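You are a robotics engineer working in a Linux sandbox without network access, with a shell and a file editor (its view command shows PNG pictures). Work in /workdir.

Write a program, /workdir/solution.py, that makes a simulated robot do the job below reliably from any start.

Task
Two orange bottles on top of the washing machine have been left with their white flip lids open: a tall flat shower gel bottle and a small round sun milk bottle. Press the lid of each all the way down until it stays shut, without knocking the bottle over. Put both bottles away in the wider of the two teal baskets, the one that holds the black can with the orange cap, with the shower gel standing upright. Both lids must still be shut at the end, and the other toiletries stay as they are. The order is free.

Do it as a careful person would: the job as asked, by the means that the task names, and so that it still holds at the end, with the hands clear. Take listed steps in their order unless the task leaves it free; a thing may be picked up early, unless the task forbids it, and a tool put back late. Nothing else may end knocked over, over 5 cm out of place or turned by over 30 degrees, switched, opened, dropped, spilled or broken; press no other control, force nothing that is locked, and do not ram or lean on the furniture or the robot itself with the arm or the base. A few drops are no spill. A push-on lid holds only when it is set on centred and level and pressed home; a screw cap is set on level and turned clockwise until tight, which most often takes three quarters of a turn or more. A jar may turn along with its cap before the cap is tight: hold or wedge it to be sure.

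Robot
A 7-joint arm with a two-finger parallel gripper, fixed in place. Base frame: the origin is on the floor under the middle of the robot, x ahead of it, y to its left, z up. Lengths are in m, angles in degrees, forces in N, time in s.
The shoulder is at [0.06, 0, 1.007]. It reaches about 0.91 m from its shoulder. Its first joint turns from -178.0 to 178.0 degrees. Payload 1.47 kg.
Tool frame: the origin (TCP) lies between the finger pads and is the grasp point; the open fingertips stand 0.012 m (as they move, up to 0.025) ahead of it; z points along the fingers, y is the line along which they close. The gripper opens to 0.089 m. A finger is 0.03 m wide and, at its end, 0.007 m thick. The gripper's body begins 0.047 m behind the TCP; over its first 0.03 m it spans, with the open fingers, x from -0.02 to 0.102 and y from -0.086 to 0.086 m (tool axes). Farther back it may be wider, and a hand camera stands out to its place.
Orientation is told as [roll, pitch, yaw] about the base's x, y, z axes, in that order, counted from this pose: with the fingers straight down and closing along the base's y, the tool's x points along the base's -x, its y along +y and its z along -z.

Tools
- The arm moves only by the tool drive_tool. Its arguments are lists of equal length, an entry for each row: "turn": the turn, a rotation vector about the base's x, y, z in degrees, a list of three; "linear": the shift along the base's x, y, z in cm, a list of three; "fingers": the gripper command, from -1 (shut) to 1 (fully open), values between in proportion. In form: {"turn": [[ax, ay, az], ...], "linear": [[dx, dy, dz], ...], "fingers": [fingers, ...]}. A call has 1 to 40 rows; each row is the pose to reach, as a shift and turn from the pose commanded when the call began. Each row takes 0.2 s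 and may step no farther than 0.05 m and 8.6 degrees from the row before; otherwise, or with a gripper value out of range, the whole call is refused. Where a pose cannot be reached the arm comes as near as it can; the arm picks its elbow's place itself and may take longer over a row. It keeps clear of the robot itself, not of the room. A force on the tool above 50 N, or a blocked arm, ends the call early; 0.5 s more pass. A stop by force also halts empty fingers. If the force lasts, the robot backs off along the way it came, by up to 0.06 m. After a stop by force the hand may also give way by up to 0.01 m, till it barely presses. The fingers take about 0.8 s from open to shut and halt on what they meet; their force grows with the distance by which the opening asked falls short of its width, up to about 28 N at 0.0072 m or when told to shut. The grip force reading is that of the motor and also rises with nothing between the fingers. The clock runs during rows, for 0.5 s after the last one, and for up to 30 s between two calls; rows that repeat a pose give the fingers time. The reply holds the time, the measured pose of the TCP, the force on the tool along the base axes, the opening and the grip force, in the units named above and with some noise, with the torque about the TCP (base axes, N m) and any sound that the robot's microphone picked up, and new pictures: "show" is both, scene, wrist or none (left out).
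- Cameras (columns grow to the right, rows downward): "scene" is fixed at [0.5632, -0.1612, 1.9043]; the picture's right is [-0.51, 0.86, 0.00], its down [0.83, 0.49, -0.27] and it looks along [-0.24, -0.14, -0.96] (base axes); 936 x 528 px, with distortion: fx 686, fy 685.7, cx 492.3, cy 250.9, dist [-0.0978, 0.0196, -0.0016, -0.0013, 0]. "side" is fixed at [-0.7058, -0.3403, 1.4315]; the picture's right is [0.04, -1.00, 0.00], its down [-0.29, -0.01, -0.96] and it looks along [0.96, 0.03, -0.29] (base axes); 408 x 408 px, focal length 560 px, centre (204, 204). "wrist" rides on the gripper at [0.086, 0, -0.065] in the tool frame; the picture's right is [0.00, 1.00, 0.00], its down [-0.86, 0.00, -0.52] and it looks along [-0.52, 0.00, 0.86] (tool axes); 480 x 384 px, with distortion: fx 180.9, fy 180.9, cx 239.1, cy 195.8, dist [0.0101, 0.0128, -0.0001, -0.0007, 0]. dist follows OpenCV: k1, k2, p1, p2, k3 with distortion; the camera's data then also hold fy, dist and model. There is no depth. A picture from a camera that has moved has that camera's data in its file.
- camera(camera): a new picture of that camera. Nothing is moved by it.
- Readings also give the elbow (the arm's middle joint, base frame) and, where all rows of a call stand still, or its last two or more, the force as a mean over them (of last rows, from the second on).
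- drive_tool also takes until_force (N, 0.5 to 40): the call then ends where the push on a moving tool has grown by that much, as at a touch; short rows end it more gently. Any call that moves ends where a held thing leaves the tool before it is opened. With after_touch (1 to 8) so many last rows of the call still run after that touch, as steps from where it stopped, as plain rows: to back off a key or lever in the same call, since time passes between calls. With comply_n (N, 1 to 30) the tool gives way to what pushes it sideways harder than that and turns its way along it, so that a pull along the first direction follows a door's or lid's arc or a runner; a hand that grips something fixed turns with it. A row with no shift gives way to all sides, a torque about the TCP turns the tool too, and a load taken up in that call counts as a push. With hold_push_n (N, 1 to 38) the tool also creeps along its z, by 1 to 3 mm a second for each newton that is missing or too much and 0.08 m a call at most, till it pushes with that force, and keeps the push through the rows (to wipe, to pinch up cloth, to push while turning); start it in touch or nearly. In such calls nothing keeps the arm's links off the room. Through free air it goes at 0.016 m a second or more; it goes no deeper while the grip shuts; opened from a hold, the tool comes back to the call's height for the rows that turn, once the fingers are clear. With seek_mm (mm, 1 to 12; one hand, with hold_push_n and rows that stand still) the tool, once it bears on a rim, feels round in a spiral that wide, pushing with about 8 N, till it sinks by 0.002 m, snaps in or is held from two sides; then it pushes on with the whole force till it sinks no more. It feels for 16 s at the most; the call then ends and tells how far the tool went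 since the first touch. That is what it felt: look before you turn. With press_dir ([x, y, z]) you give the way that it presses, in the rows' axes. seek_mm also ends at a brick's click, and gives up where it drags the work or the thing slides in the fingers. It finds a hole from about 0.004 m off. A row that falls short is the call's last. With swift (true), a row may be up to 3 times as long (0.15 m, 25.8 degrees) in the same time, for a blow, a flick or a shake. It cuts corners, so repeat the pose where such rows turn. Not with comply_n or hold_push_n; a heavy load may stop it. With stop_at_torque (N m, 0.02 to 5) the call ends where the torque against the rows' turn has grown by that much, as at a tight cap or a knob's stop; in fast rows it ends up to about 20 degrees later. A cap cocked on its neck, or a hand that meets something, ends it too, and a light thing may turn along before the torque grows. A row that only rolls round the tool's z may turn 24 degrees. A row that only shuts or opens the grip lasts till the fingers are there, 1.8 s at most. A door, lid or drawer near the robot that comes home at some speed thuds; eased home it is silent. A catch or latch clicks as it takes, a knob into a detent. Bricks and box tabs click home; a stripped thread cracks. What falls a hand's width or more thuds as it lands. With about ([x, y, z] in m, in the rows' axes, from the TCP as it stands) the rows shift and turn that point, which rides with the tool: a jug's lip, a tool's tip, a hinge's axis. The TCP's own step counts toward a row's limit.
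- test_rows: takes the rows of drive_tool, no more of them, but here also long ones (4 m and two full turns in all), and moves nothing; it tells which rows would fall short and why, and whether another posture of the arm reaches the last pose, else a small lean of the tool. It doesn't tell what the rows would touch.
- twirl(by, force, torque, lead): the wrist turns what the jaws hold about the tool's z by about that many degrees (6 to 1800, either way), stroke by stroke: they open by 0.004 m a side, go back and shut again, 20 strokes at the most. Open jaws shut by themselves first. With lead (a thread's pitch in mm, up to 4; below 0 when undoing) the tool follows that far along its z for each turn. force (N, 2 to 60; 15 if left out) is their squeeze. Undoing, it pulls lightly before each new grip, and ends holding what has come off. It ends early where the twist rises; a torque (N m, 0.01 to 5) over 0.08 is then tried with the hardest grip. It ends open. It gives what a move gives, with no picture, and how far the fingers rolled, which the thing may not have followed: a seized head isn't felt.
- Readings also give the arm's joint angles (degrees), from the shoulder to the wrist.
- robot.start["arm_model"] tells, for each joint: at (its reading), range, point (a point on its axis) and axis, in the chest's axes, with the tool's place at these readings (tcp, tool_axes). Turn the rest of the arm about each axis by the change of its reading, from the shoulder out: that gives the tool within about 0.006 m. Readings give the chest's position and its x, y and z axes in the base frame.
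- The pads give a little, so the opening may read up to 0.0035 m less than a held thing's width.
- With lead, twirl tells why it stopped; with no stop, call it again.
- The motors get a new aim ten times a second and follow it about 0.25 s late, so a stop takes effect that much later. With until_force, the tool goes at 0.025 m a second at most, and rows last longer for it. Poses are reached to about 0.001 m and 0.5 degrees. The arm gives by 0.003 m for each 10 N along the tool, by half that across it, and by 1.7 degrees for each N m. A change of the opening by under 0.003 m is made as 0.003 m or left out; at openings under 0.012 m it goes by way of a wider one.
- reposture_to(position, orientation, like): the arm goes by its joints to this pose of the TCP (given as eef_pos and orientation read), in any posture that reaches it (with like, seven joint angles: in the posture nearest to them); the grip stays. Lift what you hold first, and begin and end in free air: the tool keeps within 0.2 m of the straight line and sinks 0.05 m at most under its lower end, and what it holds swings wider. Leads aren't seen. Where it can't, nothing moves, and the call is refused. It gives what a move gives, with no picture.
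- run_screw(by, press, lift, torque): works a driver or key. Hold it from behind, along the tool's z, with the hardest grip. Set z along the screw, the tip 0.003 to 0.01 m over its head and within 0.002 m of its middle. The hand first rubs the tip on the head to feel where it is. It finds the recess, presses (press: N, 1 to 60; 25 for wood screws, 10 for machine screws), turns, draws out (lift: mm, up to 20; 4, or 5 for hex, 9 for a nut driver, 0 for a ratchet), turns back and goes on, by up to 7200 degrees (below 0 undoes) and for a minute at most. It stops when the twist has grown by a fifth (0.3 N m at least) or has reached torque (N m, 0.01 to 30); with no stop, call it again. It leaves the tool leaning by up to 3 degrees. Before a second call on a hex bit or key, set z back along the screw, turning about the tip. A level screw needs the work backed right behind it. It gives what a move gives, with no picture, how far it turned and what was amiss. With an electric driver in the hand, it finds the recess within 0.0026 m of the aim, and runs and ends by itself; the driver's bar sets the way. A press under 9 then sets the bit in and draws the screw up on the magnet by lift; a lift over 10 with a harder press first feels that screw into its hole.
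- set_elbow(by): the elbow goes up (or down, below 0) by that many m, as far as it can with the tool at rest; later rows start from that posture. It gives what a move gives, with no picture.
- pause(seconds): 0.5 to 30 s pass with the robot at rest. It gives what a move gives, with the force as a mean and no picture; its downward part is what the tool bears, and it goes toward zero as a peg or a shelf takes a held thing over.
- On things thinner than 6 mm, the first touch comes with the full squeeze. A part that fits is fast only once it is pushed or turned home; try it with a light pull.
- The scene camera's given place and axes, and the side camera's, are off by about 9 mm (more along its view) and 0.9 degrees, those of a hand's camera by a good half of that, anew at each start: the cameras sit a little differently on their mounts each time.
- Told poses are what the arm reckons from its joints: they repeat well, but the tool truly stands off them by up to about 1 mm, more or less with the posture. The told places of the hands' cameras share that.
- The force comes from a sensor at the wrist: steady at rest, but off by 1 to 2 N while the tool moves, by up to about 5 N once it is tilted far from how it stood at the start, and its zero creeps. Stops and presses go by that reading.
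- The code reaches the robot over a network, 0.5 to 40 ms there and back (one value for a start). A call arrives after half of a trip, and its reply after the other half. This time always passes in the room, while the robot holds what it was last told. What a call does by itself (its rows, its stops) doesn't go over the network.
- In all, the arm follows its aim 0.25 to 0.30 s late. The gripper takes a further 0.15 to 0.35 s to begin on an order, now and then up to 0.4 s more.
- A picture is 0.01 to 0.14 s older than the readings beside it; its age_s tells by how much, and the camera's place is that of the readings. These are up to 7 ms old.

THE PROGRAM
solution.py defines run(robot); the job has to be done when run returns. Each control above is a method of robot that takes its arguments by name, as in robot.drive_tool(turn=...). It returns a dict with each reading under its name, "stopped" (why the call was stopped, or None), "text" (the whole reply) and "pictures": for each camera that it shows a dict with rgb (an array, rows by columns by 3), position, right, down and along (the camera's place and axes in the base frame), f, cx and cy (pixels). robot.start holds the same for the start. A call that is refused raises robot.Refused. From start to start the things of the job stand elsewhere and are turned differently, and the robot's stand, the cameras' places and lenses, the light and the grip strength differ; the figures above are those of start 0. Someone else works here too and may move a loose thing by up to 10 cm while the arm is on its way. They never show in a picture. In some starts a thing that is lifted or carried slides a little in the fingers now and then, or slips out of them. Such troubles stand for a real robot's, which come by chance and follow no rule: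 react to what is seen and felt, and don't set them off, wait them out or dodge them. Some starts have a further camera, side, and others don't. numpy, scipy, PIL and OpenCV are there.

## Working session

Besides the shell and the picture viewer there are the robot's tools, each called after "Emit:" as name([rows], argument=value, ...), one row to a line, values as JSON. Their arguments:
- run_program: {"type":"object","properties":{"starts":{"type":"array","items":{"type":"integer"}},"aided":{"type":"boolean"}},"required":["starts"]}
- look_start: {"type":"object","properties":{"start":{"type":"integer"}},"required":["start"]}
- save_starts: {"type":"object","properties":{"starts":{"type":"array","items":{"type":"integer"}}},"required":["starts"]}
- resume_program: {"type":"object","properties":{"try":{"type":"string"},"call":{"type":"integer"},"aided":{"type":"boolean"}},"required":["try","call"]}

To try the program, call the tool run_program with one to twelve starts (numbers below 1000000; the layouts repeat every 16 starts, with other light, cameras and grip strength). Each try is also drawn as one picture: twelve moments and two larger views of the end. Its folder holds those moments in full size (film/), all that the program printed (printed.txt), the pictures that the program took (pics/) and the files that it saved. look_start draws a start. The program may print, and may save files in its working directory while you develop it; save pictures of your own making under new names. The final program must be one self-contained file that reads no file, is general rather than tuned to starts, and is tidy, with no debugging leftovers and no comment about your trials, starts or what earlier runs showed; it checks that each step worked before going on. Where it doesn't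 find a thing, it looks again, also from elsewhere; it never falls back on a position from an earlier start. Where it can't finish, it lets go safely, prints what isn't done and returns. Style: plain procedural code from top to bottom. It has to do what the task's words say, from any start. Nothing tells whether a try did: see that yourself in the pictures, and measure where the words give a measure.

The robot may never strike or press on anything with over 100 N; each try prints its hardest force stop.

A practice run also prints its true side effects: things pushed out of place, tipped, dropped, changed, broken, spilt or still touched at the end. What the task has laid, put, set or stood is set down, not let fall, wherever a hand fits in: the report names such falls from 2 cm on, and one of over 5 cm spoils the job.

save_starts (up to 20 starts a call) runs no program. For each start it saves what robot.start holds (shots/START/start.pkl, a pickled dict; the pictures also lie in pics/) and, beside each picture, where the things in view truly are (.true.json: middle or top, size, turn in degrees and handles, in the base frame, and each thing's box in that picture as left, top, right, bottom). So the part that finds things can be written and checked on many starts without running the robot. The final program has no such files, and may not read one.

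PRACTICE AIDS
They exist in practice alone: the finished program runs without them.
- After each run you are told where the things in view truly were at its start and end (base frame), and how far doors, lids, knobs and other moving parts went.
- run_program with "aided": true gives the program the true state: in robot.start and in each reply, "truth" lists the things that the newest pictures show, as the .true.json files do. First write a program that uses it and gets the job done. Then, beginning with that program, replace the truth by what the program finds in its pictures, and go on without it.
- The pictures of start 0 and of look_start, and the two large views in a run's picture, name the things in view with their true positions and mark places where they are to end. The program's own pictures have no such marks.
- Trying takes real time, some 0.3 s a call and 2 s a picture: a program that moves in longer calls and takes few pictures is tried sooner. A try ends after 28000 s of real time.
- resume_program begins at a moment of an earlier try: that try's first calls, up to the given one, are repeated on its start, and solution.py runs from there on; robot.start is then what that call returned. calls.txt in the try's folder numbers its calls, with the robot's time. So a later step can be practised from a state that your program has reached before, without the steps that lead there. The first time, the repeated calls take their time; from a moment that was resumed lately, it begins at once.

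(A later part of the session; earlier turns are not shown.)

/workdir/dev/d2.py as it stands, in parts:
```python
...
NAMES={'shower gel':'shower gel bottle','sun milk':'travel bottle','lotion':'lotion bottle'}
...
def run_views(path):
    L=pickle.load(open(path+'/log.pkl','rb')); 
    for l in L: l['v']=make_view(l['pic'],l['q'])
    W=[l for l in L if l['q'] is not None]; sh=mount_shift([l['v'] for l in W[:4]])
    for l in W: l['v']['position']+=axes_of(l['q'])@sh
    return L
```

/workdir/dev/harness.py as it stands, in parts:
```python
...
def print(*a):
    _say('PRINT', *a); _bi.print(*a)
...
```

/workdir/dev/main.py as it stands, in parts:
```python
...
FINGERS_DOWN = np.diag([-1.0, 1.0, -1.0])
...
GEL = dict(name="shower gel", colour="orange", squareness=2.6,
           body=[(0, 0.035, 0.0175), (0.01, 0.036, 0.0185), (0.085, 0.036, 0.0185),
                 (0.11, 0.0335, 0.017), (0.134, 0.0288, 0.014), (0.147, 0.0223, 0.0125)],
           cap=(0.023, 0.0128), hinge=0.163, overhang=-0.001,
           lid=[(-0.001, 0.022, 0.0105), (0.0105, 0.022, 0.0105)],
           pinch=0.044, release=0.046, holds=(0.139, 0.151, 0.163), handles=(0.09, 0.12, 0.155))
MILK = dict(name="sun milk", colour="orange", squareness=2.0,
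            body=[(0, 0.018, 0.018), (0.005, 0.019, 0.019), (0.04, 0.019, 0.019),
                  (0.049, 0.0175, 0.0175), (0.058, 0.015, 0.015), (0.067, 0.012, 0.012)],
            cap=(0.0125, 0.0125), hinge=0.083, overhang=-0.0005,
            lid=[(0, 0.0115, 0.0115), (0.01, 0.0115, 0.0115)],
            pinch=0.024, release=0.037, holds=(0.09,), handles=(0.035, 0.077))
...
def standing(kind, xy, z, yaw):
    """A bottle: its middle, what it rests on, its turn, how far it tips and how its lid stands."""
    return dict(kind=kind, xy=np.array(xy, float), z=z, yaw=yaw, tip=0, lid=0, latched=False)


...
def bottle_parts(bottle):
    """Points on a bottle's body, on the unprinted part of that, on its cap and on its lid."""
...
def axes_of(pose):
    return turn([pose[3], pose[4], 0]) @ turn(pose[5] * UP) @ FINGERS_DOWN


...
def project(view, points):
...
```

```bash
cd /workdir/dev; sed -n 380,760p main.py
```

```text
    length = np.r_[0, np.cumsum(np.linalg.norm(np.diff(hull, axis=0), axis=1))]
    stations = np.linspace(0, length[-1], 48, endpoint=False)
    outline = np.transpose([np.interp(stations, length, side) for side in hull.T])
    along = np.roll(outline, -1, 0) - np.roll(outline, 1, 0)
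    along *= 1.1 / (np.linalg.norm(along, axis=1, keepdims=True) + 1e-9)
    across = along[:, ::-1] * [1, -1]
    a, b, c, d = np.log(sample(view["brightness"], outline + [across, -across, along, -along]) + 10)
    return (np.tanh((np.abs(a - b) - np.abs(c - d)) / 0.06) * in_sight(view, outline)).mean()


def best_lid(views, bottle, yaws, angle):
    """The edges' best support for a lid at this angle, and the bottle's turn that gives it."""
    lids = [bottle_parts(dict(bottle, yaw=yaw, lid=angle))[3] for yaw in yaws]
    return max(zip([np.mean([edge_support(view, lid) for view in views]) for lid in lids], yaws))


def with_lid(views, bottle):
    """The bottle with its lid as the views show it; in doubt the lid is as it was last known."""
    yaws = bottle["yaw"] + np.arange(0, 360, 180 if bottle["kind"] is GEL else 3)
    options = {angle: best_lid(views, bottle, yaws, angle) for angle in (LID_OPEN, LID_HALF)}
    options[0] = 0.3, bottle["yaw"]
    lid = max(options, key=lambda angle: options[angle][0] + 0.1 * (angle == bottle["lid"]))
    return dict(bottle, lid=lid, yaw=options[lid][1], latched=bottle["latched"] and lid == 0)


def best_bottle(views, kind, allowed, z=TOP, fallen=False):
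    """What looks most like this bottle in the allowed cells, or None."""
    turns = grid(range(0, 180, 30) if kind is GEL else [0], [0])
    if fallen:
        turns = grid(range(0, 360, 20), [90] if z == TOP else [25, 45, 65, 90])
    middle = z + kind["hinge"] * (0.2 if fallen else 0.55)
    found = []
    for xy in colour_peaks(views, kind["colour"], middle, allowed, 0.05)[:4]:
        options = [dict(standing(kind, xy, z, yaw), tip=tip) for yaw, tip in turns]
        bottle = max(options, key=lambda option: likeness(views, option).mean())
        found.append(refine(views, refine(views, bottle)))
    found = [bottle for bottle in found if allowed[cells(bottle["xy"])]]
    return max(found, key=lambda bottle: bottle["likeness"], default=None)


# ---------------------------------------------------------------- finding baskets and free room

def find_basket(views, size, allowed=True, yaws=range(0, 180, 5)):
    """The teal rim of this size in the allowed cells that the views show best."""
    total, count = from_above(views, "teal", RIM)
    teal = (2 * total - count) / np.maximum(count, 1)
    span = np.arange(-52, 53) * CELL
    offsets, found = grid(span, span).reshape(len(span), len(span), 2), []
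    for yaw in yaws:
        distance = outside(offsets, size, yaw)
        on, beside = [np.exp(-((distance + d) / 0.006) ** 2) for d in (0.007, -0.007)]
        score = cv2.filter2D(teal, -1, (on / on.sum() - beside / beside.sum()) / 2) * allowed
        peak = cells_near(PLANE.reshape(-1, 2)[score.argmax()], 0.01)
        weight = np.maximum(score - 0.9 * score.max(), 0) * peak
        xy = (PLANE * weight[..., None]).sum((0, 1)) / max(weight.sum(), 1e-9)
        found.append(dict(xy=xy, yaw=yaw, size=size, score=score.max(), contents=None))
    return max(found, key=lambda basket: basket["score"])


def from_rim(basket, xy=PLANE):
    return outside(xy - basket["xy"], basket["size"], basket["yaw"])


def contents_of(views, basket):
    """The height of what stands in each cell of the basket: wherever teal shows, nothing is."""
    inner = from_rim(basket) < -0.018
    solid, top = np.zeros(inner.sum(), bool), np.zeros(inner.sum())
    for z in LEVELS:
        points = np.c_[PLANE[inner], np.full(len(top), z)]
        free, witnesses = np.zeros(len(top), bool), 0
        for view in views:
            teal, seen = colour_at(view, "teal", points)
            eye = view["position"]
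            at_rim = eye + (points - eye) * (eye[2] - RIM) / (eye[2] - z)
            seen &= from_rim(basket, at_rim[:, :2]) < -0.008
            free |= seen & (teal > 0.6)
            witnesses = witnesses + seen
        solid = ~free & (solid | (witnesses >= 3) | (z == LEVELS[0]))
        top[solid] = z + 0.005
    heights = np.zeros(inner.shape)
    heights[inner] = top
    wall = np.interp(from_rim(basket), [-0.018, -0.009], [FLOOR + 0.01, RIM], left=0)
    return np.maximum(ndimage.median_filter(heights, 3), wall)


def height_map(scene, but=None):
    """The height of everything known on the washing machine, but for one bottle."""
    heights = np.zeros(PLANE.shape[:2])
    for basket in filter(None, (scene["narrow"], scene["wide"])):
        handles = outside(PLANE - basket["xy"], (basket["size"][0] + 0.06, 0.11), basket["yaw"])
        heights = np.maximum(heights, (handles < 0) * RIM)
        if basket["contents"] is None:
            heights[from_rim(basket) < 0.01] = TALLEST
        else:
            heights = np.where(from_rim(basket) < 0, basket["contents"], heights)
    for bottle in scene["bottles"].values():
        if bottle["kind"] is not but:
            for part in bottle_parts(bottle):
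                heights = np.maximum(heights, cells_among(part) * part[:, 2].max())
    return heights


def room_from(heights):
    """For each level and cell the level distance to the nearest thing; below 0 inside one."""
    def distance(mask):
        return cv2.distanceTransform(mask.astype(np.uint8), cv2.DIST_L2, 5).clip(0, 25) * CELL
    return np.array([distance(heights <= z) - distance(heights > z) - CELL / 2 for z in LEVELS])


def clearance(room, points):
    """The least room that a set of points has, for one set or many."""
    level = (np.searchsorted(LEVELS, points[..., 2] - 0.006) - 1).clip(0)
    return room[(level, *cells(points))].min(-1)


def lift_needed(heights, points):
    """How far a set of points has to rise to pass well over everything, for one set or many."""
    grown = cv2.dilate(heights, cv2.getStructuringElement(cv2.MORPH_ELLIPSE, (7, 7)))
    return (np.maximum(grown[cells(points)] + 0.028, TOP + 0.02) - points[..., 2]).max(-1)


# ---------------------------------------------------------------- moving

def here(arm):
    now = arm["now"]
    axes = Rotation.from_euler("xyz", now["orientation"], degrees=True).as_matrix() @ FINGERS_DOWN
    return pose_of(np.array(now["eef_pos"]), axes)


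def drive(arm, shifts, turns=None, **options):
    """One call of rows, from the pose last commanded."""
    arm["now"] = arm["robot"].drive_tool(
        linear=(100 * np.array(shifts, float)).tolist(),
        turn=np.array(np.zeros((len(shifts), 3)) if turns is None else turns).tolist(),
        fingers=[float(2 * arm["opening"] / OPEN - 1)] * len(shifts), **options)
    return arm["now"]


def follow(arm, poses, tolerance=0.005, **options):
    """Drive through poses, one a row. True if a touch that was asked for ended the way."""
    for first in range(0, len(poses), 40):
        start, part = here(arm), poses[first:first + 40]
        turns = [Rotation.from_matrix(axes_of(pose) @ axes_of(start).T).as_rotvec(degrees=True)
                 for pose in part]
        stop = drive(arm, [pose[:3] - start[:3] for pose in part], turns, **options)["stopped"]
        if stop and "left the tool" in stop:
            raise RuntimeError("it slipped out of the fingers")
        if stop and "until_force" in options:
            return True
        if stop:
            raise RuntimeError("the arm was stopped on its way")
        end = here(arm)
        askew = np.abs(axes_of(end) - axes_of(part[-1])).max() > 0.05
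        if askew or np.linalg.norm(end[:3] - part[-1][:3]) > tolerance:
            raise RuntimeError("the arm fell short of its aim")
    return False


def move(arm, *targets, step=0.04, about=0.0, **options):
    """Go straight from target to target, leaning where the reach asks for it."""
    poses = [here(arm)]
    for target in targets:
        start = poses[-1]
        fewest = max(np.linalg.norm((target - start)[:3]) / step,
                     np.linalg.norm((target - start)[3:]) / 6.5)
        for count in range(int(fewest) + 1, int(fewest) + 40):
            leg = [within_reach(pose, about) for pose in np.linspace(start, target, count + 1)[1:]]
            steps = np.diff([start] + leg, axis=0)
            if (np.linalg.norm(steps[:, :3], axis=1).max() < 0.045
                    and np.linalg.norm(steps[:, 3:], axis=1).max() < 7.2):
                break
        poses += leg
    return follow(arm, poses[1:] + poses[-1:], **options)


def raise_elbow(arm):
    """Bring the elbow back up when it has swung out to the side."""
    joints = arm["now"]["joint angles"]
    if abs(joints[2]) > 35:
        move(arm, at_height(here(arm), max(here(arm)[2], TALLEST + 0.09)))
        pose = here(arm)
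        like = [bearing(pose), joints[1], 0, joints[3], 0, joints[5], 180 + bearing(pose) - pose[5]]
        arm["now"] = arm["robot"].reposture_to(
            position=arm["now"]["eef_pos"], orientation=arm["now"]["orientation"],
            like=[float(angle) for angle in like])


def travel(arm, target, opening):
    """Take the empty hand up, over everything, and down to the target."""
    start, target = here(arm), within_reach(target)
    z = max(TALLEST + 0.015 + pose[2] - hand_at(pose, 0)[:, 2].min() for pose in (start, target))
    if start[2] < z - 0.01:
        move(arm, at_height(start, z), tolerance=0.02)
    arm["opening"] = opening
    move(arm, at_height(target, max(z, target[2])), tolerance=0.02)
    raise_elbow(arm)
    if np.linalg.norm(here(arm)[:3] - target[:3]) > 0.003:
        move(arm, target)


def grip(arm, opening):
    arm["opening"] = opening
    return drive(arm, np.zeros((2, 3)))["gripper_width"]


def look(arm):
    pose = here(arm)
    view = make_view(arm["robot"].camera(camera="wrist")["pictures"]["wrist"], pose)
    if arm["mount"] is not None:
        view["position"] += axes_of(pose) @ arm["mount"]
    return view


def look_from(arm, poses):
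    """Wrist views from these poses, the nearer end first. The first ones place the camera."""
    if np.abs(poses[0] - here(arm)).sum() > np.abs(poses[-1] - here(arm)).sum():
        poses = poses[::-1]
    views = []
    for pose in poses:
        travel(arm, pose, OPEN)
        views.append(look(arm))
    if arm["mount"] is None:
        arm["mount"] = mount_shift(views)
        for view in views:
            view["position"] += axes_of(view["pose"]) @ arm["mount"]
    return views


def look_around(arm, xy):
    return look_from(arm, [upright(xy, TALLEST + 0.045, bearing(xy) + roll)
                           for roll in (60, 140, 220, 300)])


def look_from_afar(arm):
    return [make_view(arm["robot"].camera(camera="scene")["pictures"]["scene"])]


# ---------------------------------------------------------------- taking stock

def sweep_places():
    return [SHOULDER[:2] + radius * heading(way * angle)[:2]
            for radius, way in ((0.55, 1), (0.38, -1)) for angle in range(-75, 80, 30)]


def survey_basket(arm, scene):
    """Look into the wide basket from six places for its rim and for what stands in it."""
    for _ in range(3):
        centre, along = scene["wide"]["xy"], turn(scene["wide"]["yaw"] * UP)[:2, :2]
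        yaw = bearing(centre) + 180
        eyes = centre + np.array([(-0.07, -0.08), (0, -0.08), (0.08, -0.08),
                                  (0.08, 0.08), (0, 0.08), (-0.07, 0.08)]) @ along.T
        views = look_from(arm, [upright(eye + 0.086 * heading(yaw)[:2], 1.14, yaw) for eye in eyes])
        near = cells_near(centre, 0.15)
        wide = find_basket(views, WIDE, near)
        wide = scene["wide"] = find_basket(views, WIDE, near, wide["yaw"] + np.arange(-3, 4))
        if wide["score"] > 0.5 and np.linalg.norm(wide["xy"] - centre) < 0.05:
            wide["contents"] = contents_of(views, wide)
            return views
    scene["wide"] = None
    raise RuntimeError("the wide basket is not where it seemed to be")


def find_baskets(arm, scene, sweep):
    """Find both baskets by the scene camera, or by a sweep of the wrist camera, and then closely."""
    if sweep:
        views = look_from(arm, [upright(xy, 1.25, bearing(xy) + 180) for xy in sweep_places()])
    else:
        views = look_from_afar(arm)
    wide = find_basket(views, WIDE)
    if wide["score"] < 0.42:
        raise RuntimeError("the wide basket does not show")
    narrow = find_basket(views, NARROW, from_rim(wide) > 0.07)
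    scene["wide"], scene["narrow"] = wide, narrow if narrow["score"] > 0.25 else None
    survey_basket(arm, scene)
    narrow["xy"] += scene["wide"]["xy"] - wide["xy"]


def free_top(scene, kind):
    """The cells within reach where this bottle may be, beside the baskets and the other bottles."""
    allowed = cells_near(SHOULDER[:2], 0.88)
    for basket in filter(None, (scene["narrow"], scene["wide"])):
        allowed &= from_rim(basket) > 0
    for other in scene["bottles"].values():
        if kind is MILK and other["kind"] is GEL:
            allowed &= ~cells_near(other["xy"], 0.035)
    return allowed


def free_floor(scene, kind):
    """The cells of the wide basket where this bottle was put, or may have fallen."""
    allowed = scene["wide"]["contents"] == 0
    for other in scene["bottles"].values():
        allowed = np.where(cells_near(other["xy"], 0.025), other["kind"] is kind, allowed)
    return allowed & (from_rim(scene["wide"]) < -0.01)


def note_neighbours(scene, views, kind):
    """Note where the lotion and the other orange bottle stand, if they show in a new place."""
    for other in (LOTION, MILK) if kind is GEL else (LOTION,):
        seen = best_bottle(views, other, free_top(scene, other))
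        known = scene["bottles"].get(other["name"])
        if seen is None or seen["likeness"] < 0.55:
            continue
        if other is LOTION:
            seen["yaw"] = best_lid(views, seen, range(0, 360, 6), 0)[1]
        else:
            seen = with_lid(views, dict(seen, lid=LID_OPEN))
        if known is None or np.linalg.norm(seen["xy"] - known["xy"]) > 0.012:
            scene["bottles"][other["name"]] = seen
            scene["stands"].append(seen["xy"])


def places_to_look(arm, scene, kind):
    """Where the bottle last was, where the scene camera sees it, then everywhere within reach."""
    if kind["name"] in scene["bottles"]:
        yield scene["bottles"][kind["name"]]["xy"]
    views = look_from_afar(arm)
    rough = [best_bottle(views, kind, free_top(scene, kind), TOP, fallen) for fallen in (0, 1)]
    for bottle in sorted(filter(None, rough), key=lambda b: 0.001 * b["tip"] - b["likeness"]):
        yield bottle["xy"]
    yield from sweep_places()


def recognise(views, scene, kind):
    """The bottle as the views show it best: standing or fallen, and once carried also in the basket."""
    areas = [(free_top(scene, kind), TOP)]
    if kind["name"] in scene["carried"]:
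        areas.append((free_floor(scene, kind), FLOOR))
    found = []
    for fallen in (False, True):
        found += filter(None, [best_bottle(views, kind, *area, fallen) for area in areas])
        if any(bottle["likeness"] > 0.78 for bottle in found):
            break
    return max(found, key=lambda b: b["likeness"] - 0.04 * (b["tip"] > 0), default=None)


def hover(scene, bottle, yaw, opening):
    """A pose as close above the bottle as its neighbours allow."""
    pose = within_reach(upright(bottle["xy"], bottle["z"] + bottle["kind"]["hinge"] + 0.075, yaw))
    lift = lift_needed(height_map(scene, bottle["kind"]), hand_at(pose, opening))
    return within_reach(raised(pose, max(0, lift - 0.01)))


def study_lid(arm, scene, views, bottle):
    """The standing bottle with its lid, from more and closer views unless that has been latched."""
    known = scene["bottles"].get(bottle["kind"]["name"], dict(bottle, lid=LID_OPEN))
    yaw = known["yaw"]
    if bottle["kind"] is GEL:
        yaw += (bottle["yaw"] - yaw + 90) % 180 - 90
    bottle = dict(bottle, yaw=yaw, lid=known["lid"], latched=known["latched"])
    if not bottle["latched"]:
        views = views + look_from(arm, [hover(scene, bottle, bearing(bottle["xy"]) + roll, OPEN)
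                                        for roll in (40, 110, 180, 250, 320)])
    return refine(views, with_lid(views, refine(views, bottle)))


def find_bottle(arm, scene, kind):
    """Look around the bottle for its place, its turn and the state of its lid; None if it is gone."""
    for xy in places_to_look(arm, scene, kind):
        for _ in range(3):
            views = look_around(arm, xy)
            bottle = recognise(views, scene, kind)
            if bottle is None or bottle["likeness"] < 0.45:
                break
            centred, xy = np.linalg.norm(bottle["xy"] - xy) < 0.045, bottle["xy"]
            if centred and np.sort(likeness(views, bottle))[1] > 0.66:
                known = scene["bottles"].setdefault(kind["name"], dict(bottle, lid=LID_OPEN))
                known["xy"] = xy
                note_neighbours(scene, views, kind)
                if bottle["tip"] > 0:
                    return bottle
                if bottle["z"] == TOP:
                    scene["stands"].append(xy)
                bottle = scene["bottles"][kind["name"]] = study_lid(arm, scene, views, bottle)
                return bottle
    return None


def look_closely(arm, scene, bottle, yaw, opening):
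    """From just above the bottle, make sure that it still stands where it was seen."""
    pose = hover(scene, bottle, yaw, opening)
```

```bash
cd /workdir/dev; sed -n 760,1200p main.py; echo ------; cat harness.py
```

```text
    pose = hover(scene, bottle, yaw, opening)
    if np.linalg.norm(here(arm)[:2] - pose[:2]) < 0.06 and abs(here(arm)[5] - yaw) < 30:
        move(arm, at_height(here(arm), max(here(arm)[2], pose[2])), pose)
    else:
        travel(arm, pose, opening)
    seen = refine([look(arm)], bottle)
    if seen["likeness"] < 0.65 or np.linalg.norm(seen["xy"] - bottle["xy"]) > 0.007:
        raise RuntimeError("it no longer stands where it was seen")
    return dict(bottle, xy=(bottle["xy"] + seen["xy"]) / 2)


def hand_poses(scene, bottle, yaws, height, opening):
    """The poses over the bottle, at this height above its foot, that leave the hand most room."""
    room, away = room_from(height_map(scene, bottle["kind"])), bearing(bottle["xy"])
    poses = [within_reach(upright(bottle["xy"], bottle["z"] + height, away + (yaw - away) % 360))
             for yaw in yaws]
    free = [clearance(room, hand_at(pose, opening)) if roll_is_free(pose) else 0 for pose in poses]
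    enough = max(0.002, min(max(free) - 0.002, 0.02))
    return [pose for pose, gap in zip(poses, free) if gap >= enough]


# ---------------------------------------------------------------- shutting a lid

def swing_poses(bottle, lean, flip):
    """Poses that pinch the open lid by its sides and carry it about its hinge to half shut."""
    hinge, forward = hinge_of(bottle)
    axis = np.cross(UP, forward)
    axes = turn(axis * lean) @ turn((bottle["yaw"] + 90 + flip) * UP) @ FINGERS_DOWN
    along = axes[:, 2]
    middle = turn(-axis * LID_OPEN) @ (LID_RADIUS * forward + LID_THICKNESS / 2 * UP)
    tips = middle + 0.006 * along + 0.005 * np.cross(axis, along)
    tcp = tips - tip_ahead(bottle["kind"]["pinch"]) * along
    swings = [turn(axis * angle) for angle in np.linspace(0, LID_OPEN - LID_HALF, 15)]
    return [pose_of(hinge + swing @ tcp, swing @ axes) for swing in swings]


def plan_swing(scene, bottle):
    """The lean and the side of the hand that leave the swing most room."""
    room, rated = room_from(height_map(scene, bottle["kind"])), []
    for lean, flip in grid(range(-70, 35, 5), [0, 180]):
        poses = swing_poses(bottle, lean, flip)[::7]
        poses += [backed_off(poses[0], 0.035), backed_off(poses[-1], 0.035)]
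        if all(in_reach(pose) and roll_is_free(pose) for pose in poses):
            free = min(clearance(room, hand_at(pose, bottle["kind"]["pinch"] + 0.02))
                       for pose in poses)
            if free > 0.003:
                rated.append((min(free, 0.025) - 0.0003 * abs(lean + 25), lean, flip))
    if not rated:
        raise RuntimeError("there is no room to swing its lid")
    return max(rated)[1:]


def swing_lid(arm, scene, bottle):
    """Bring the lid to half shut while bearing down a little, which keeps the bottle on its foot."""
    width = bottle["kind"]["pinch"]
    poses = swing_poses(bottle, *plan_swing(scene, bottle))
    look_closely(arm, scene, bottle, poses[0][5], width + 0.02)
    before = backed_off(poses[0], 0.035)
    move(arm, at_height(before, max(before[2], here(arm)[2])), before)
    if move(arm, poses[0], until_force=3) or abs(grip(arm, width - 0.006) - width) > 0.003:
        raise RuntimeError("its lid did not come between the fingers")
    poses = [raised(pose, -sink) for pose, sink in zip(poses, np.linspace(0.002, 0.0034, 15))]
    follow(arm, poses[:1] * 2 + poses, tolerance=0.008)
    grip(arm, width + 0.02)
    move(arm, backed_off(poses[-1], 0.04))


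def over_lid(bottle, yaw, ahead, above):
    """The pose that has the shut fingertips so far ahead of the hinge and so far above it."""
    hinge, forward = hinge_of(bottle)
    return upright((hinge + ahead * forward)[:2], hinge[2] + above + tip_ahead(0), yaw)


def feel_lid(arm, bottle, yaw, ahead):
    """Touch the lid lightly, for its height above the hinge."""
    move(arm, over_lid(bottle, yaw, ahead, 0.02), about=tip_ahead(0))
    if not move(arm, over_lid(bottle, yaw, ahead, 0.006), about=tip_ahead(0), until_force=2):
        raise RuntimeError("its lid was not under the fingertips")
    return hand_at(here(arm), 0)[:, 2].min() - hinge_of(bottle)[0][2]


def press_home(arm):
    """Press down by small steps until the catch clicks or the force is high, then ease off."""
    depth, clicked = 0, False
    while not clicked and depth < 0.045:
        now = drive(arm, np.outer([0.0015, 0.003, 0.003], -UP))
        depth, clicked = depth + 0.003, "click" in now["text"]
        if now["stopped"] or now["ft_force"][2] > 44:
            break
    drive(arm, np.outer([0.3, 0.6, 1, 1], (depth + 0.008) * UP))
    return clicked


def press_lid(arm, bottle, yaw):
    """Stroke the lid down with the shut fingertips, and press it until it is felt to stay shut."""
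    grip(arm, 0)
    if bottle["lid"] > 0:
        stroke = [over_lid(bottle, yaw, *point) for point in (
            (0.002, 0.034), (0.002, 0.03), (0.003, 0.025), (0.008, 0.021), (0.013, 0.016))]
        move(arm, stroke[0], about=tip_ahead(0))
        move(arm, *stroke[1:], step=0.004, about=tip_ahead(0))
    for ahead in (0.016, 0.026, 0.032):
        before = feel_lid(arm, bottle, yaw, ahead)
        shut = bottle["latched"] and before < LATCHED_BELOW
        if not shut:
            clicked = press_home(arm)
            after = feel_lid(arm, bottle, yaw, ahead)
            shut = after < LATCHED_BELOW or (clicked and after < before - 0.0015)
        move(arm, over_lid(bottle, yaw, ahead, 0.03), about=tip_ahead(0))
        if shut:
            return
    raise RuntimeError("its lid does not stay shut")


def shut_lid(arm, scene, bottle):
    """Shut the lid of a standing bottle from wherever it is, or feel that it is still shut."""
    kind, bottles = bottle["kind"], scene["bottles"]
    if bottle["lid"] == LID_OPEN:
        swing_lid(arm, scene, bottle)
        bottle = bottles[kind["name"]] = dict(bottle, lid=LID_HALF)
    yaws = bottle["yaw"] + np.arange(90, 450, 15 if bottle["latched"] else 180)
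    poses = hand_poses(scene, bottle, yaws, kind["hinge"] + 0.035, 0)
    if not poses:
        raise RuntimeError("there is no room for the hand above it")
    yaw = min((pose[5] for pose in poses), key=lambda yaw: abs(yaw - here(arm)[5]))
    bottle = look_closely(arm, scene, bottle, yaw, kind["release"])
    bottles[kind["name"]] = dict(bottle, lid=LID_HALF, latched=False)
    press_lid(arm, bottle, yaw)
    bottles[kind["name"]] = dict(bottle, lid=0, latched=True)
    return bottles[kind["name"]]


# ---------------------------------------------------------------- planning where a bottle goes

def load_points(kind, yaw, hold):
    """Points under a bottle in the upright hand, and on that hand as it lets go, about the foot."""
    foot = rings([(0, *size_at(kind, 0))], kind["squareness"]) @ turn(yaw * UP).T
    hand = hand_at(upright([0, 0], hold, yaw), kind["release"])
    return np.r_[foot, foot / 2, [np.zeros(3)]], hand


def spots_for(room, basket, kind, hold):
    """Rows of (room, x, y, yaw) for standing the bottle on the basket's floor, the best first."""
    places = PLANE[from_rim(basket) < -0.036]
    places, spots = np.c_[places, np.full(len(places), FLOOR)], []
    for yaw in bearing(basket["xy"]) + np.arange(45, 316, 10):
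        foot, hand = load_points(kind, yaw, hold)
        free = clearance(room, places[:, None] + foot)
        fits = places[free > 0]
        free = np.minimum(free[free > 0], clearance(room, fits[:, None] + hand))
        spots.append(np.c_[free, fits[:, :2], np.full(len(fits), yaw)][free > 0.001])
    spots = np.concatenate(spots)
    return spots[np.argsort(-spots[:, 0])]


def gap_to(kind, spot, points):
    """The level room between a bottle on a spot of the basket's floor and sets of points."""
    x, y, z = np.moveaxis((points - [spot[1], spot[2], FLOOR]) @ turn(spot[3] * UP), -1, 0)
    width, depth = size_at(kind, z - 0.006)
    gap = np.hypot((np.abs(x) - width + depth).clip(0), y) - depth
    return np.where(z < kind["hinge"] + 0.02, gap, 1).min(-1)


def plan_spot(scene, kind, hold):
    """The pose for setting down with the most room, for the gel also leaving room for the milk."""
    room = room_from(height_map(scene, kind))
    spots = spots_for(room, scene["wide"], kind, hold)
    if not len(spots):
        raise RuntimeError("no free place for it shows in the basket")
    later = spots_for(room, scene["wide"], MILK, MILK["holds"][0]) if kind is GEL else []
    if len(later):
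        later, spots = later[::len(later) // 150 + 1], spots[::len(spots) // 600 + 1]
        needed = np.array([np.concatenate(load_points(MILK, yaw, MILK["holds"][0])) + [x, y, FLOOR]
                           for _, x, y, yaw in later])
        left = [np.minimum(gap_to(kind, spot, needed) - CELL, later[:, 0]).max() for spot in spots]
        spots = spots[np.argsort(-np.minimum(spots[:, 0], left) - 0.1 * (spots[:, 0] + left))]
    return upright(spots[0, 1:3], FLOOR + hold, spots[0, 3])


def plan_grasps(scene, bottle):
    """The surest hold that there is room for, and the poses that give it."""
    kind = bottle["kind"]
    yaws = bottle["yaw"] + np.arange(0, 360, 180 if kind is GEL else 15)
    for hold in kind["holds"]:
        grasps = hand_poses(scene, bottle, yaws, hold, kind["release"] + 0.004)
        if grasps:
            return hold, grasps
    raise RuntimeError("there is no room for the hand around it")


def plan_carry(scene, kind, start, end):
    """Poses from start to end that stay low, over the top, and beside things rather than over them."""
    heights, hold = height_map(scene, kind), end[2] - FLOOR
    proven = cells_among(np.r_[scene["stands"], PLANE[heights > 0]])
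    shares = np.linspace(0, 1, 25)
    yaws = start[5] + shares * (end[5] - start[5])
    loads = np.array([np.concatenate(load_points(kind, yaw, hold)) for yaw in yaws])
    bends = (start[:2] + end[:2]) / 2 + grid(*[np.arange(-0.16, 0.17, 0.02)] * 2)
    first, second = [np.linalg.norm(bends - p[:2], axis=1)[:, None] + 1e-6 for p in (start, end)]
    gone = shares * (first + second)
    paths = (start[:2] + ramp(gone, 0, first)[..., None] * (bends - start[:2])[:, None]
             + ramp(gone, first, first + second)[..., None] * (end[:2] - bends)[:, None])
    feet = np.dstack([paths, np.full(gone.shape, TOP)])
    lifts = ndimage.maximum_filter1d(lift_needed(heights, feet[:, :, None] + loads), 3)
    lifts = np.minimum(np.maximum.accumulate(lifts, 1),
                       np.maximum.accumulate(lifts[:, ::-1], 1)[:, ::-1])
    beyond = ramp(ndimage.distance_transform_edt(1 - proven) * CELL, 0.01, 0.06)
    risk = 0.15 + 2 * lifts + (0.3 * (heights > 0) + 0.8 * beyond)[cells(feet)]
    best = (risk.mean(1) * gone[:, -1] + lifts.max(1)).argmin()
    return [upright(xy, TOP + lift + hold, yaw)
            for xy, lift, yaw in zip(paths[best], lifts[best], yaws)]


# ---------------------------------------------------------------- carrying a bottle

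def take(arm, grasp, width, way, about):
    """Move in, grip, and note the way so that the bottle can be brought back along it."""
    move(arm, grasp, step=0.02)
    if abs(grip(arm, 0) - width) > 0.008:
        raise RuntimeError("it was not between the fingers")
    arm["load"] = dict(grasp=grasp, way=way, about=about, sag=0.0, aside=0.0)


def note_slide(arm, kind):
    """See how far the upright bottle has slid down and aside between the fingers."""
    load, view = arm["load"], look(arm)
    to_hand = FINGERS_DOWN @ axes_of(view["pose"]).T
    view.update(position=to_hand @ (view["position"] - view["pose"][:3]), axes=to_hand @ view["axes"])

    def fit(slide):
        return likeness([view], standing(kind, [slide[0], 0], -load["about"] - slide[1], 0))[0]

    slide = max(grid(np.arange(-0.03, 0.031, 0.005), np.arange(-0.005, 0.061, 0.005)), key=fit)
    slide = max(slide + grid(*[np.arange(-0.004, 0.0041, 0.001)] * 2), key=fit)
    if fit(slide) < 0.5:
        raise RuntimeError("it does not show between the fingers")
    load["aside"], load["sag"] = slide * (np.abs(slide) > 0.005)


def set_down(arm, pose):
    """Lower the load to the pose until it bears. Returns how much sooner than expected it did."""
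    about = arm["load"]["about"]
    pose = raised(pose, arm["load"]["sag"])
    pose[:3] -= arm["load"]["aside"] * heading(pose[5])
    move(arm, at_height(pose, max(here(arm)[2], pose[2] + 0.025)), raised(pose, 0.025),
         step=0.025, about=about, tolerance=0.05)
    for _ in range(15):
        if arm["now"]["ft_force"][2] > 6:
            drive(arm, [0.003 * UP])
    for _ in range(4):
        before = here(arm)[2]
        touched = move(arm, raised(pose, -0.012), about=about, until_force=2.5)
        if not touched or here(arm)[2] < pose[2] + 0.003 or here(arm)[2] > before - 0.003:
            break
    return here(arm)[2] - pose[2]


def release(arm, opening):
    grip(arm, opening)
    arm["load"] = None
    move(arm, backed_off(here(arm), 0.07), step=0.025, tolerance=0.02)


def put_away(arm, scene, bottle):
    """Carry the standing bottle into the wide basket and stand it there."""
    kind = bottle["kind"]
    survey_basket(arm, scene)
    hold, grasps = plan_grasps(scene, bottle)
    goal = plan_spot(scene, kind, hold)
    grasp = min(grasps, key=lambda pose: abs(pose[5] - goal[5]) + 1000 * abs(axes_of(pose)[2, 0]))
    way = plan_carry(scene, kind, grasp, goal)
    grasp[:2] += look_closely(arm, scene, bottle, grasp[5], kind["release"] + 0.004)["xy"] - bottle["xy"]
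    take(arm, grasp, 2 * size_at(kind, hold - 0.022)[1], way, hold)
    scene["carried"].add(kind["name"])
    climb = 1 + np.argmax([pose[2] - hold > RIM for pose in way])
    move(arm, raised(grasp, 0.008), raised(grasp, 0.018), *way[:climb], step=0.025, about=hold)
    note_slide(arm, kind)
    if arm["load"]["sag"] > 0.022:
        raise RuntimeError("it slid too far in the fingers")
    move(arm, *[raised(pose, arm["load"]["sag"]) for pose in way[climb:]], step=0.03, about=hold)
    note_slide(arm, kind)
    if set_down(arm, goal) > 0.015:
        note_slide(arm, kind)
        if set_down(arm, goal) > 0.015:
            raise RuntimeError("it met something above the basket's floor")
    yaw = bottle["yaw"] + goal[5] - grasp[5]
    scene["bottles"][kind["name"]] = dict(bottle, xy=goal[:2], z=FLOOR, yaw=yaw)
    release(arm, kind["release"])
    return scene["bottles"][kind["name"]]


def plan_standing_up(scene, bottle):
    """A slanted grasp on the fallen bottle, the pose that stands it on a known place, and its width."""
    kind, (foot, axes) = bottle["kind"], bottle_frame(bottle)
    room, rated = room_from(height_map(scene, kind)), []

    def room_for(pose, opening, floor):
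        points = np.r_[hand_at(pose, opening), hand_at(backed_off(pose, 0.04), opening)]
        fits = in_reach(pose) and roll_is_free(pose) and points[:, 2].min() > floor + 0.002
        return min(clearance(room, points), 0.012) if fits else -1

    stands = [np.r_[xy, TOP] for xy in scene["stands"] + [bottle["xy"]] * (bottle["z"] == TOP)]
    stands = [stand for stand in stands if clearance(room, stand[None]) > 0.055]
    for handle, slant, flip, depth in grid(kind["handles"], range(0, 91, 15), [90, 270], [0.004, 0.01]):
        width = 2 * size_at(kind, handle)[0]
        hand = turn([slant, 0, 0]) @ turn(flip * UP) @ FINGERS_DOWN
        tcp = handle * UP + (depth - tip_ahead(width)) * hand[:, 2]
        grasp = pose_of(foot + axes @ tcp, axes @ hand)
        free = min(room_for(grasp, min(opening, OPEN), bottle["z"]) for opening in (width, width + 0.022))
        if free < 0.002 or not in_reach(backed_off(grasp, 0.04)):
            continue
        for stand in stands:
            for spin in [turn(yaw * UP) for yaw in range(0, 360, 30)]:
                stood = pose_of(stand + spin @ tcp, spin @ hand)
                least = min(free, room_for(stood, min(width + 0.022, OPEN), TOP))
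                outward = axes_of(stood)[:, 2] @ heading(bearing(stood))
                effort = (0.1 * abs(handle - kind["handles"][0]) - 0.3 * depth - 0.004 * outward
                          + 1e-4 * abs(slant - 45) + 0.02 * np.linalg.norm(stood[:2] - grasp[:2]))
                if least > 0.002:
                    rated.append((least - effort, grasp, stood, stand[:2], width))
    if not rated:
        raise RuntimeError("it has fallen over where the hand cannot take it")
    return max(rated, key=lambda option: option[0])[1:]


def stand_up(arm, scene, bottle):
    """Take a fallen bottle by its sides, turn it upright and set it on the washing machine."""
    kind = bottle["kind"]
    grasp, stood, xy, width = plan_standing_up(scene, bottle)
    held = np.r_[(np.concatenate(bottle_parts(bottle)) - grasp[:3]) @ axes_of(grasp), hand_points(width)]
    way = np.linspace(grasp, stood, 15)
    points = np.array([held @ axes_of(pose).T + pose[:3] for pose in way])
    way[:, 2] += lift_needed(height_map(scene, kind), points).max()
    travel(arm, backed_off(grasp, 0.04), min(width + 0.022, OPEN))
    take(arm, grasp, width, list(way), 0.0)
    move(arm, *way, step=0.025)
    if set_down(arm, stood) > 0.02:
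        raise RuntimeError("it did not come upright")
    scene["bottles"][kind["name"]].update(xy=xy, z=TOP)
    release(arm, min(width + 0.022, OPEN))


def let_go(arm, scene, kind):
    """After trouble, bring back what is still held, and get the hand free."""
    load = arm["load"]
    if load and arm["now"]["gripper_width"] < 0.012:
        scene["bottles"][kind["name"]]["xy"] = here(arm)[:2]
    elif load:
        reached = np.argmin([np.linalg.norm(pose[:2] - here(arm)[:2]) for pose in load["way"]])
        back = [raised(pose, load["sag"]) for pose in load["way"][reached::-1]]
        try:
            move(arm, back[0], about=load["about"], tolerance=0.05)
            move(arm, *back, step=0.03, about=load["about"], tolerance=0.02)
            set_down(arm, load["grasp"])
        except RuntimeError as trouble:
            print(f"On the way back with the {kind['name']}: {trouble}.")
            if arm["now"]["gripper_width"] > 0.012:
                drive(arm, np.outer(np.arange(1, 13) * 0.02, -UP), until_force=3)
    arm["load"] = None
    grip(arm, min(arm["now"]["gripper_width"] + 0.014, OPEN))
    drive(arm, np.outer([0.015, 0.03, 0.045], -axes_of(here(arm))[:, 2]))


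# ---------------------------------------------------------------- the job

def tidy_bottle(arm, scene, kind):
    """Shut one bottle and put it away, starting afresh after trouble. False if it is not done."""
    for attempt in range(8):
        try:
            if scene["wide"] is None or scene["wide"]["contents"] is None:
                find_baskets(arm, scene, sweep=attempt % 2)
            bottle = find_bottle(arm, scene, kind)
            if bottle is None:
                print(f"The {kind['name']} is nowhere to be seen within reach.")
                return False
            if bottle["tip"] > 0 and kind is MILK and bottle["z"] == FLOOR:
                scene["bottles"][kind["name"]] = bottle
                print("The sun milk lies in the basket, where its lid cannot be felt again.")
                return True
            if bottle["tip"] > 0:
                stand_up(arm, scene, bottle)
                continue
            if bottle["z"] == TOP:
                bottle = put_away(arm, scene, shut_lid(arm, scene, bottle))
            shut_lid(arm, scene, bottle)
            return True
        except (RuntimeError, arm["robot"].Refused) as trouble:
            print(f"Trouble with the {kind['name']}: {trouble}.")
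            let_go(arm, scene, kind)
    return False


def run(robot):
    arm = dict(robot=robot, now=robot.start, opening=OPEN, mount=None, load=None)
    scene = dict(wide=None, narrow=None, bottles={}, stands=[], carried=set())
    done = {kind["name"]: tidy_bottle(arm, scene, kind) for kind in (GEL, MILK)}
    try:
        if done[GEL["name"]]:
            gel = scene["bottles"][GEL["name"]]
            if refine(look_around(arm, gel["xy"]), gel)["likeness"] < 0.7:
                done[GEL["name"]] = tidy_bottle(arm, scene, GEL)
        travel(arm, at_height(here(arm), TALLEST + 0.12), OPEN)
    except (RuntimeError, robot.Refused) as trouble:
        print(f"Trouble during the last look: {trouble}.")
    for name in done:
        if not done[name]:
            print(f"Not done: the {name} is not shut and put away.")
------


# ======== development harness
import pickle as _pk, time as _tm, traceback as _tb, builtins as _bi
_LOG = []; _S = dict(f=None, t=0, truth={}, depth=0)
def _say(*a):
    _bi.print(f"{_S['t']:6.1f}", ' ' * _S['depth'], *a, file=_S['f'], flush=True)
def print(*a):
    _say('PRINT', *a); _bi.print(*a)
_NAMES = {'shower gel': 'shower gel bottle', 'sun milk': 'travel bottle', 'lotion': 'lotion bottle'}
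def _short(v):
    if isinstance(v, dict) and 'kind' in v:
        t = _S['truth'].get(_NAMES[v['kind']['name']]); e = ''
        if t: e = f" ERR {((v['xy'] - t['centre'][:2]) * 1000).round(1)} yaw {round((v['yaw'] - t['yaw'] + 180) % 360 - 180)} tilt {t['tilt']}"
        return f"<{v['kind']['name']} {v['xy'].round(4)} yaw {v['yaw']:.0f} lid {v['lid']} tip {v['tip']:.0f} z {v['z']} like {v.get('likeness', 0):.2f}{e}>"
    if isinstance(v, dict) and 'size' in v: return f"<basket {v['xy'].round(4)} yaw {v['yaw']} score {v['score']:.2f}>"
    if isinstance(v, dict): return '<view>' if 'rgb' in v else '<dict>'
    if isinstance(v, np.ndarray): return str(v.round(3).tolist()) if v.size < 9 else f'<array {v.shape}>'
    if isinstance(v, (list, tuple)): return '(' + ' '.join(_short(x) for x in v[:4]) + (f' ..{len(v)})' if len(v) > 4 else ')')
    return f'{v:.4f}' if isinstance(v, float) else str(v)
def _wrap(name, enter):
    f = globals()[name]
    def g(*a, **k):
        if enter: _say('>', name); _S['depth'] += 1
        t0 = _tm.process_time()
        try: r = f(*a, **k)
        except Exception as e:
            _say('!', name, repr(e)[:200]); raise
        finally:
            if enter: _S['depth'] -= 1
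        _say('<', name, _short(r), f'cpu {_tm.process_time() - t0:.1f}'); return r
    globals()[name] = g
for _n in 'find_bottle shut_lid put_away let_go stand_up'.split():
    if _n in globals(): _wrap(_n, True)
for _n in 'recognise mount_shift plan_swing plan_spot grip with_lid feel_lid press_home set_down plan_standing_up tidy_bottle'.split():
    if _n in globals(): _wrap(_n, False)
_make_view = make_view
def make_view(picture, pose=None):
    _LOG.append(dict(pic=picture, q=pose, t=_S['t'], truth=dict(_S['truth']), by=[f.name for f in _tb.extract_stack()[-8:-1]]))
    return _make_view(picture, pose)
_plan_carry = plan_carry
def plan_carry(*a):
    way = _plan_carry(*a); _say('way', [tuple((q[:3] * 1000).round().astype(int).tolist()) for q in way[::3]]); return way
_note_slide = note_slide
def note_slide(arm, kind):
    _note_slide(arm, kind); t = _S['truth'].get(_NAMES[kind['name']]); q = here(arm)
    e = '' if not t else ((np.array(t['centre']) - q[:3]) @ axes_of(q) * [-1, 1, 1] - [0, 0, arm['load']['about'] - t['size'][2] / 2]).round(3)
    _say('slide', round(arm['load']['aside'], 3), round(arm['load']['sag'], 3), 'true', e, 'w', arm['now']['gripper_width'])
_refine = refine
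def refine(views, bottle):
    r = _refine(views, bottle)
    if _tb.extract_stack()[-2].name in ('look_closely', 'run'): _say('  close', _short(r), 'off', ((r['xy'] - bottle['xy']) * 1000).round(1))
    return r
_survey = survey_basket
def survey_basket(arm, scene):
    r = _survey(arm, scene); _say('survey', _short(scene['wide'])); return r
class _Robot:
    def __init__(s, r): s.r = r; s.start = r.start; s.Refused = r.Refused; s.note(r.start)
    def note(s, r):
        _S['t'] = r.get('t', _S['t'])
        if 'joint angles' in r and abs(r['joint angles'][2]) > 60: _say('  drift', r['eef_pos'], r['joint angles'])
        if 'joint angles' in r: _S['j'] = np.maximum(_S.get('j', 0), np.abs(r['joint angles']))
        for t in r.get('truth') or []:
            n = t['name']
            if n == 'shower gel bottle' and abs(t['size'][0] - 0.072) > 0.003: continue
            if n == 'shower gel bottle' and abs(t['centre'][2] - 0.937) < 0.002 and min(abs(t['yaw'] + 179), abs(t['yaw'] + 173)) < 2: continue
            o = _S['truth'].get(n); k = 'centre' if 'centre' in t else 'top'
            if o and k in o and (n in _NAMES.values() or 'teal basket' in n) and np.linalg.norm(np.subtract(o[k], t[k])) > 0.003: _say('TRUTH moved', n, o[k], '->', t[k], t.get('yaw'), t.get('tilt'))
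            if o and 'flip lid' in n and abs(o['now'] - t['now']) > 1: _say('TRUTH lid', n, t['now'])
            _S['truth'][n] = t
    def __getattr__(s, name):
        def call(**k):
            r = getattr(s.r, name)(**k); s.note(r)
            snd = [l for l in r['text'].split('\n') if 'heard' in l]
            if name != 'camera' and (snd or r['stopped'] or name != 'drive_tool' or np.linalg.norm(r['ft_force']) > 6) and not any(f.name == 'feel_lid' or f.name == 'press_home' and not snd for f in _tb.extract_stack()):
                _say('  call', name, (r['stopped'] or '')[:60], snd, r.get('eef_pos'), r.get('ft_force'), r.get('gripper_width'), r.get('joint angles') if name != 'drive_tool' else '')
            return r
        return call
_run = run
def run(robot):
    _S['f'] = open('out.txt', 'w')
    try: _run(_Robot(robot))
    except Exception: _say(_tb.format_exc()); raise
    finally: _say('END', 'joints', _S['j']); _pk.dump(_LOG, open('log.pkl', 'wb'))
```

```bash
cd /workdir/dev; cat c28.py; cat d2.py; ls ../runs; ls ../runs/010* | head -30
```

```text
from d2 import *; import main as m
for p in sorted(glob.glob('../runs/009*')+glob.glob('../runs/010*')):
    L=run_views(p); c=[l['truth']['big teal basket'] for l in L if 'big teal basket' in l['truth']][0]
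    for l in L:
        if l['by'][-2:]==['put_away','look']:
            q=l['q']; k=min((GEL,MILK),key=lambda k:np.linalg.norm(np.array(l['truth'].get(NAMES[k['name']],{'centre':[9,9,9]})['centre'])-q[:3])); t=l['truth'][NAMES[k['name']]]
            hold=k['holds'][0]; arm=dict(load=dict(about=hold)); m.look=lambda a:dict(l['v']); note_slide(arm,k)
            e=((np.array(t['centre'])-q[:3])@axes_of(q)*[-1,1,1]-[0,0,hold-t['size'][2]/2]).round(3)
            a=find_basket([l['v']],WIDE,cells_near(c['top'][:2],0.006),[4]); b=find_basket([l['v']],WIDE,cells_near(c['top'][:2],0.13),[4])
            print(p[-7:],k['name'][:6],round(arm['load']['aside'],3),round(arm['load']['sag'],3),'true',e,f"rim {a['score']:.2f} {b['score']:.2f}",((b['xy']-c['top'][:2])*1000).round())
import pickle,glob,itertools
from main import *
NAMES={'shower gel':'shower gel bottle','sun milk':'travel bottle','lotion':'lotion bottle'}
LIDS={'shower gel':'peach shower gel flip lid','sun milk':'travel sun milk flip lid'}
def run_views(path):
    L=pickle.load(open(path+'/log.pkl','rb')); 
    for l in L: l['v']=make_view(l['pic'],l['q'])
    W=[l for l in L if l['q'] is not None]; sh=mount_shift([l['v'] for l in W[:4]])
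    for l in W: l['v']['position']+=axes_of(l['q'])@sh
    return L
002_start0
003_start8
004_start14
005_start14
006_start1
007_start4
008_start0
008_start10
008_start11
008_start12
008_start2
008_start3
008_start4
008_start5
008_start6
008_start7
008_start8
008_start9
009_start2
010_start11
010_start13
010_start15
010_start16
010_start17
010_start5
010_start8
010_start9
../runs/010_start11:
calls.txt
film
film.png
log.pkl
out.txt
pics
printed.txt
solution.py

../runs/010_start13:
calls.txt
film
film.png
log.pkl
out.txt
pics
printed.txt
solution.py

../runs/010_start15:
calls.txt
film
film.png
log.pkl
out.txt
pics
printed.txt
solution.py
```

```bash
cd /workdir/dev; cat > c29.py <<'EOF'
from d2 import *; import main as m
tiles=[]
for p in sorted(glob.glob('../runs/009*')+glob.glob('../runs/010*')):
    L=run_views(p)
    for l in L:
        if l['by'][-2:]==['put_away','look']:
            q=l['q']; k=min((GEL,MILK),key=lambda k:np.linalg.norm(np.array(l['truth'].get(NAMES[k['name']],{'centre':[9,9,9]})['centre'])-q[:3])); t=l['truth'][NAMES[k['name']]]
            if k is not MILK: continue
            hold=k['holds'][0]
            view=dict(l['v']); to_hand = FINGERS_DOWN @ axes_of(view["pose"]).T
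            view.update(position=to_hand @ (view["position"] - view["pose"][:3]), axes=to_hand @ view["axes"])
            im=cv2.resize(l['v']['rgb'],None,fx=4,fy=4,interpolation=cv2.INTER_CUBIC)
            e=((np.array(t['centre'])-q[:3])@axes_of(q)*[-1,1,1]-[0,0,hold-t['size'][2]/2])
            print(p[-7:],e.round(4),t['size'],t['tilt'])
            for part in bottle_parts(standing(k,[0,0],-hold,0)):
                h=cv2.convexHull((project(view,part)*4+1.5).astype(np.int32)); cv2.polylines(im,[h],True,(0,255,0),1)
            tiles.append(im[560:1080,760:1160])
while len(tiles)%4: tiles.append(tiles[0]*0)
cv2.imwrite('/tmp/o.png',np.vstack([np.hstack(tiles[i:i+4]) for i in range(0,len(tiles),4)])[...,::-1])
EOF
python c29.py
```

```text
_start2 [ 0.001  -0.0003 -0.0003] [0.038, 0.038, 0.082] 2
start11 [-0.0023  0.0001 -0.0005] [0.038, 0.038, 0.082] 1
start13 [ 0.0003  0.0001 -0.0008] [0.038, 0.038, 0.082] 1
start16 [ 0.0004  0.0002 -0.0005] [0.038, 0.038, 0.082] 0
start17 [ 0.0022 -0.0008 -0.0013] [0.038, 0.038, 0.082] 2
_start8 [0.0009 0.0005 0.0067] [0.038, 0.038, 0.082] 1
_start9 [ 0.0007 -0.0004 -0.0014] [0.038, 0.038, 0.082] 2
```

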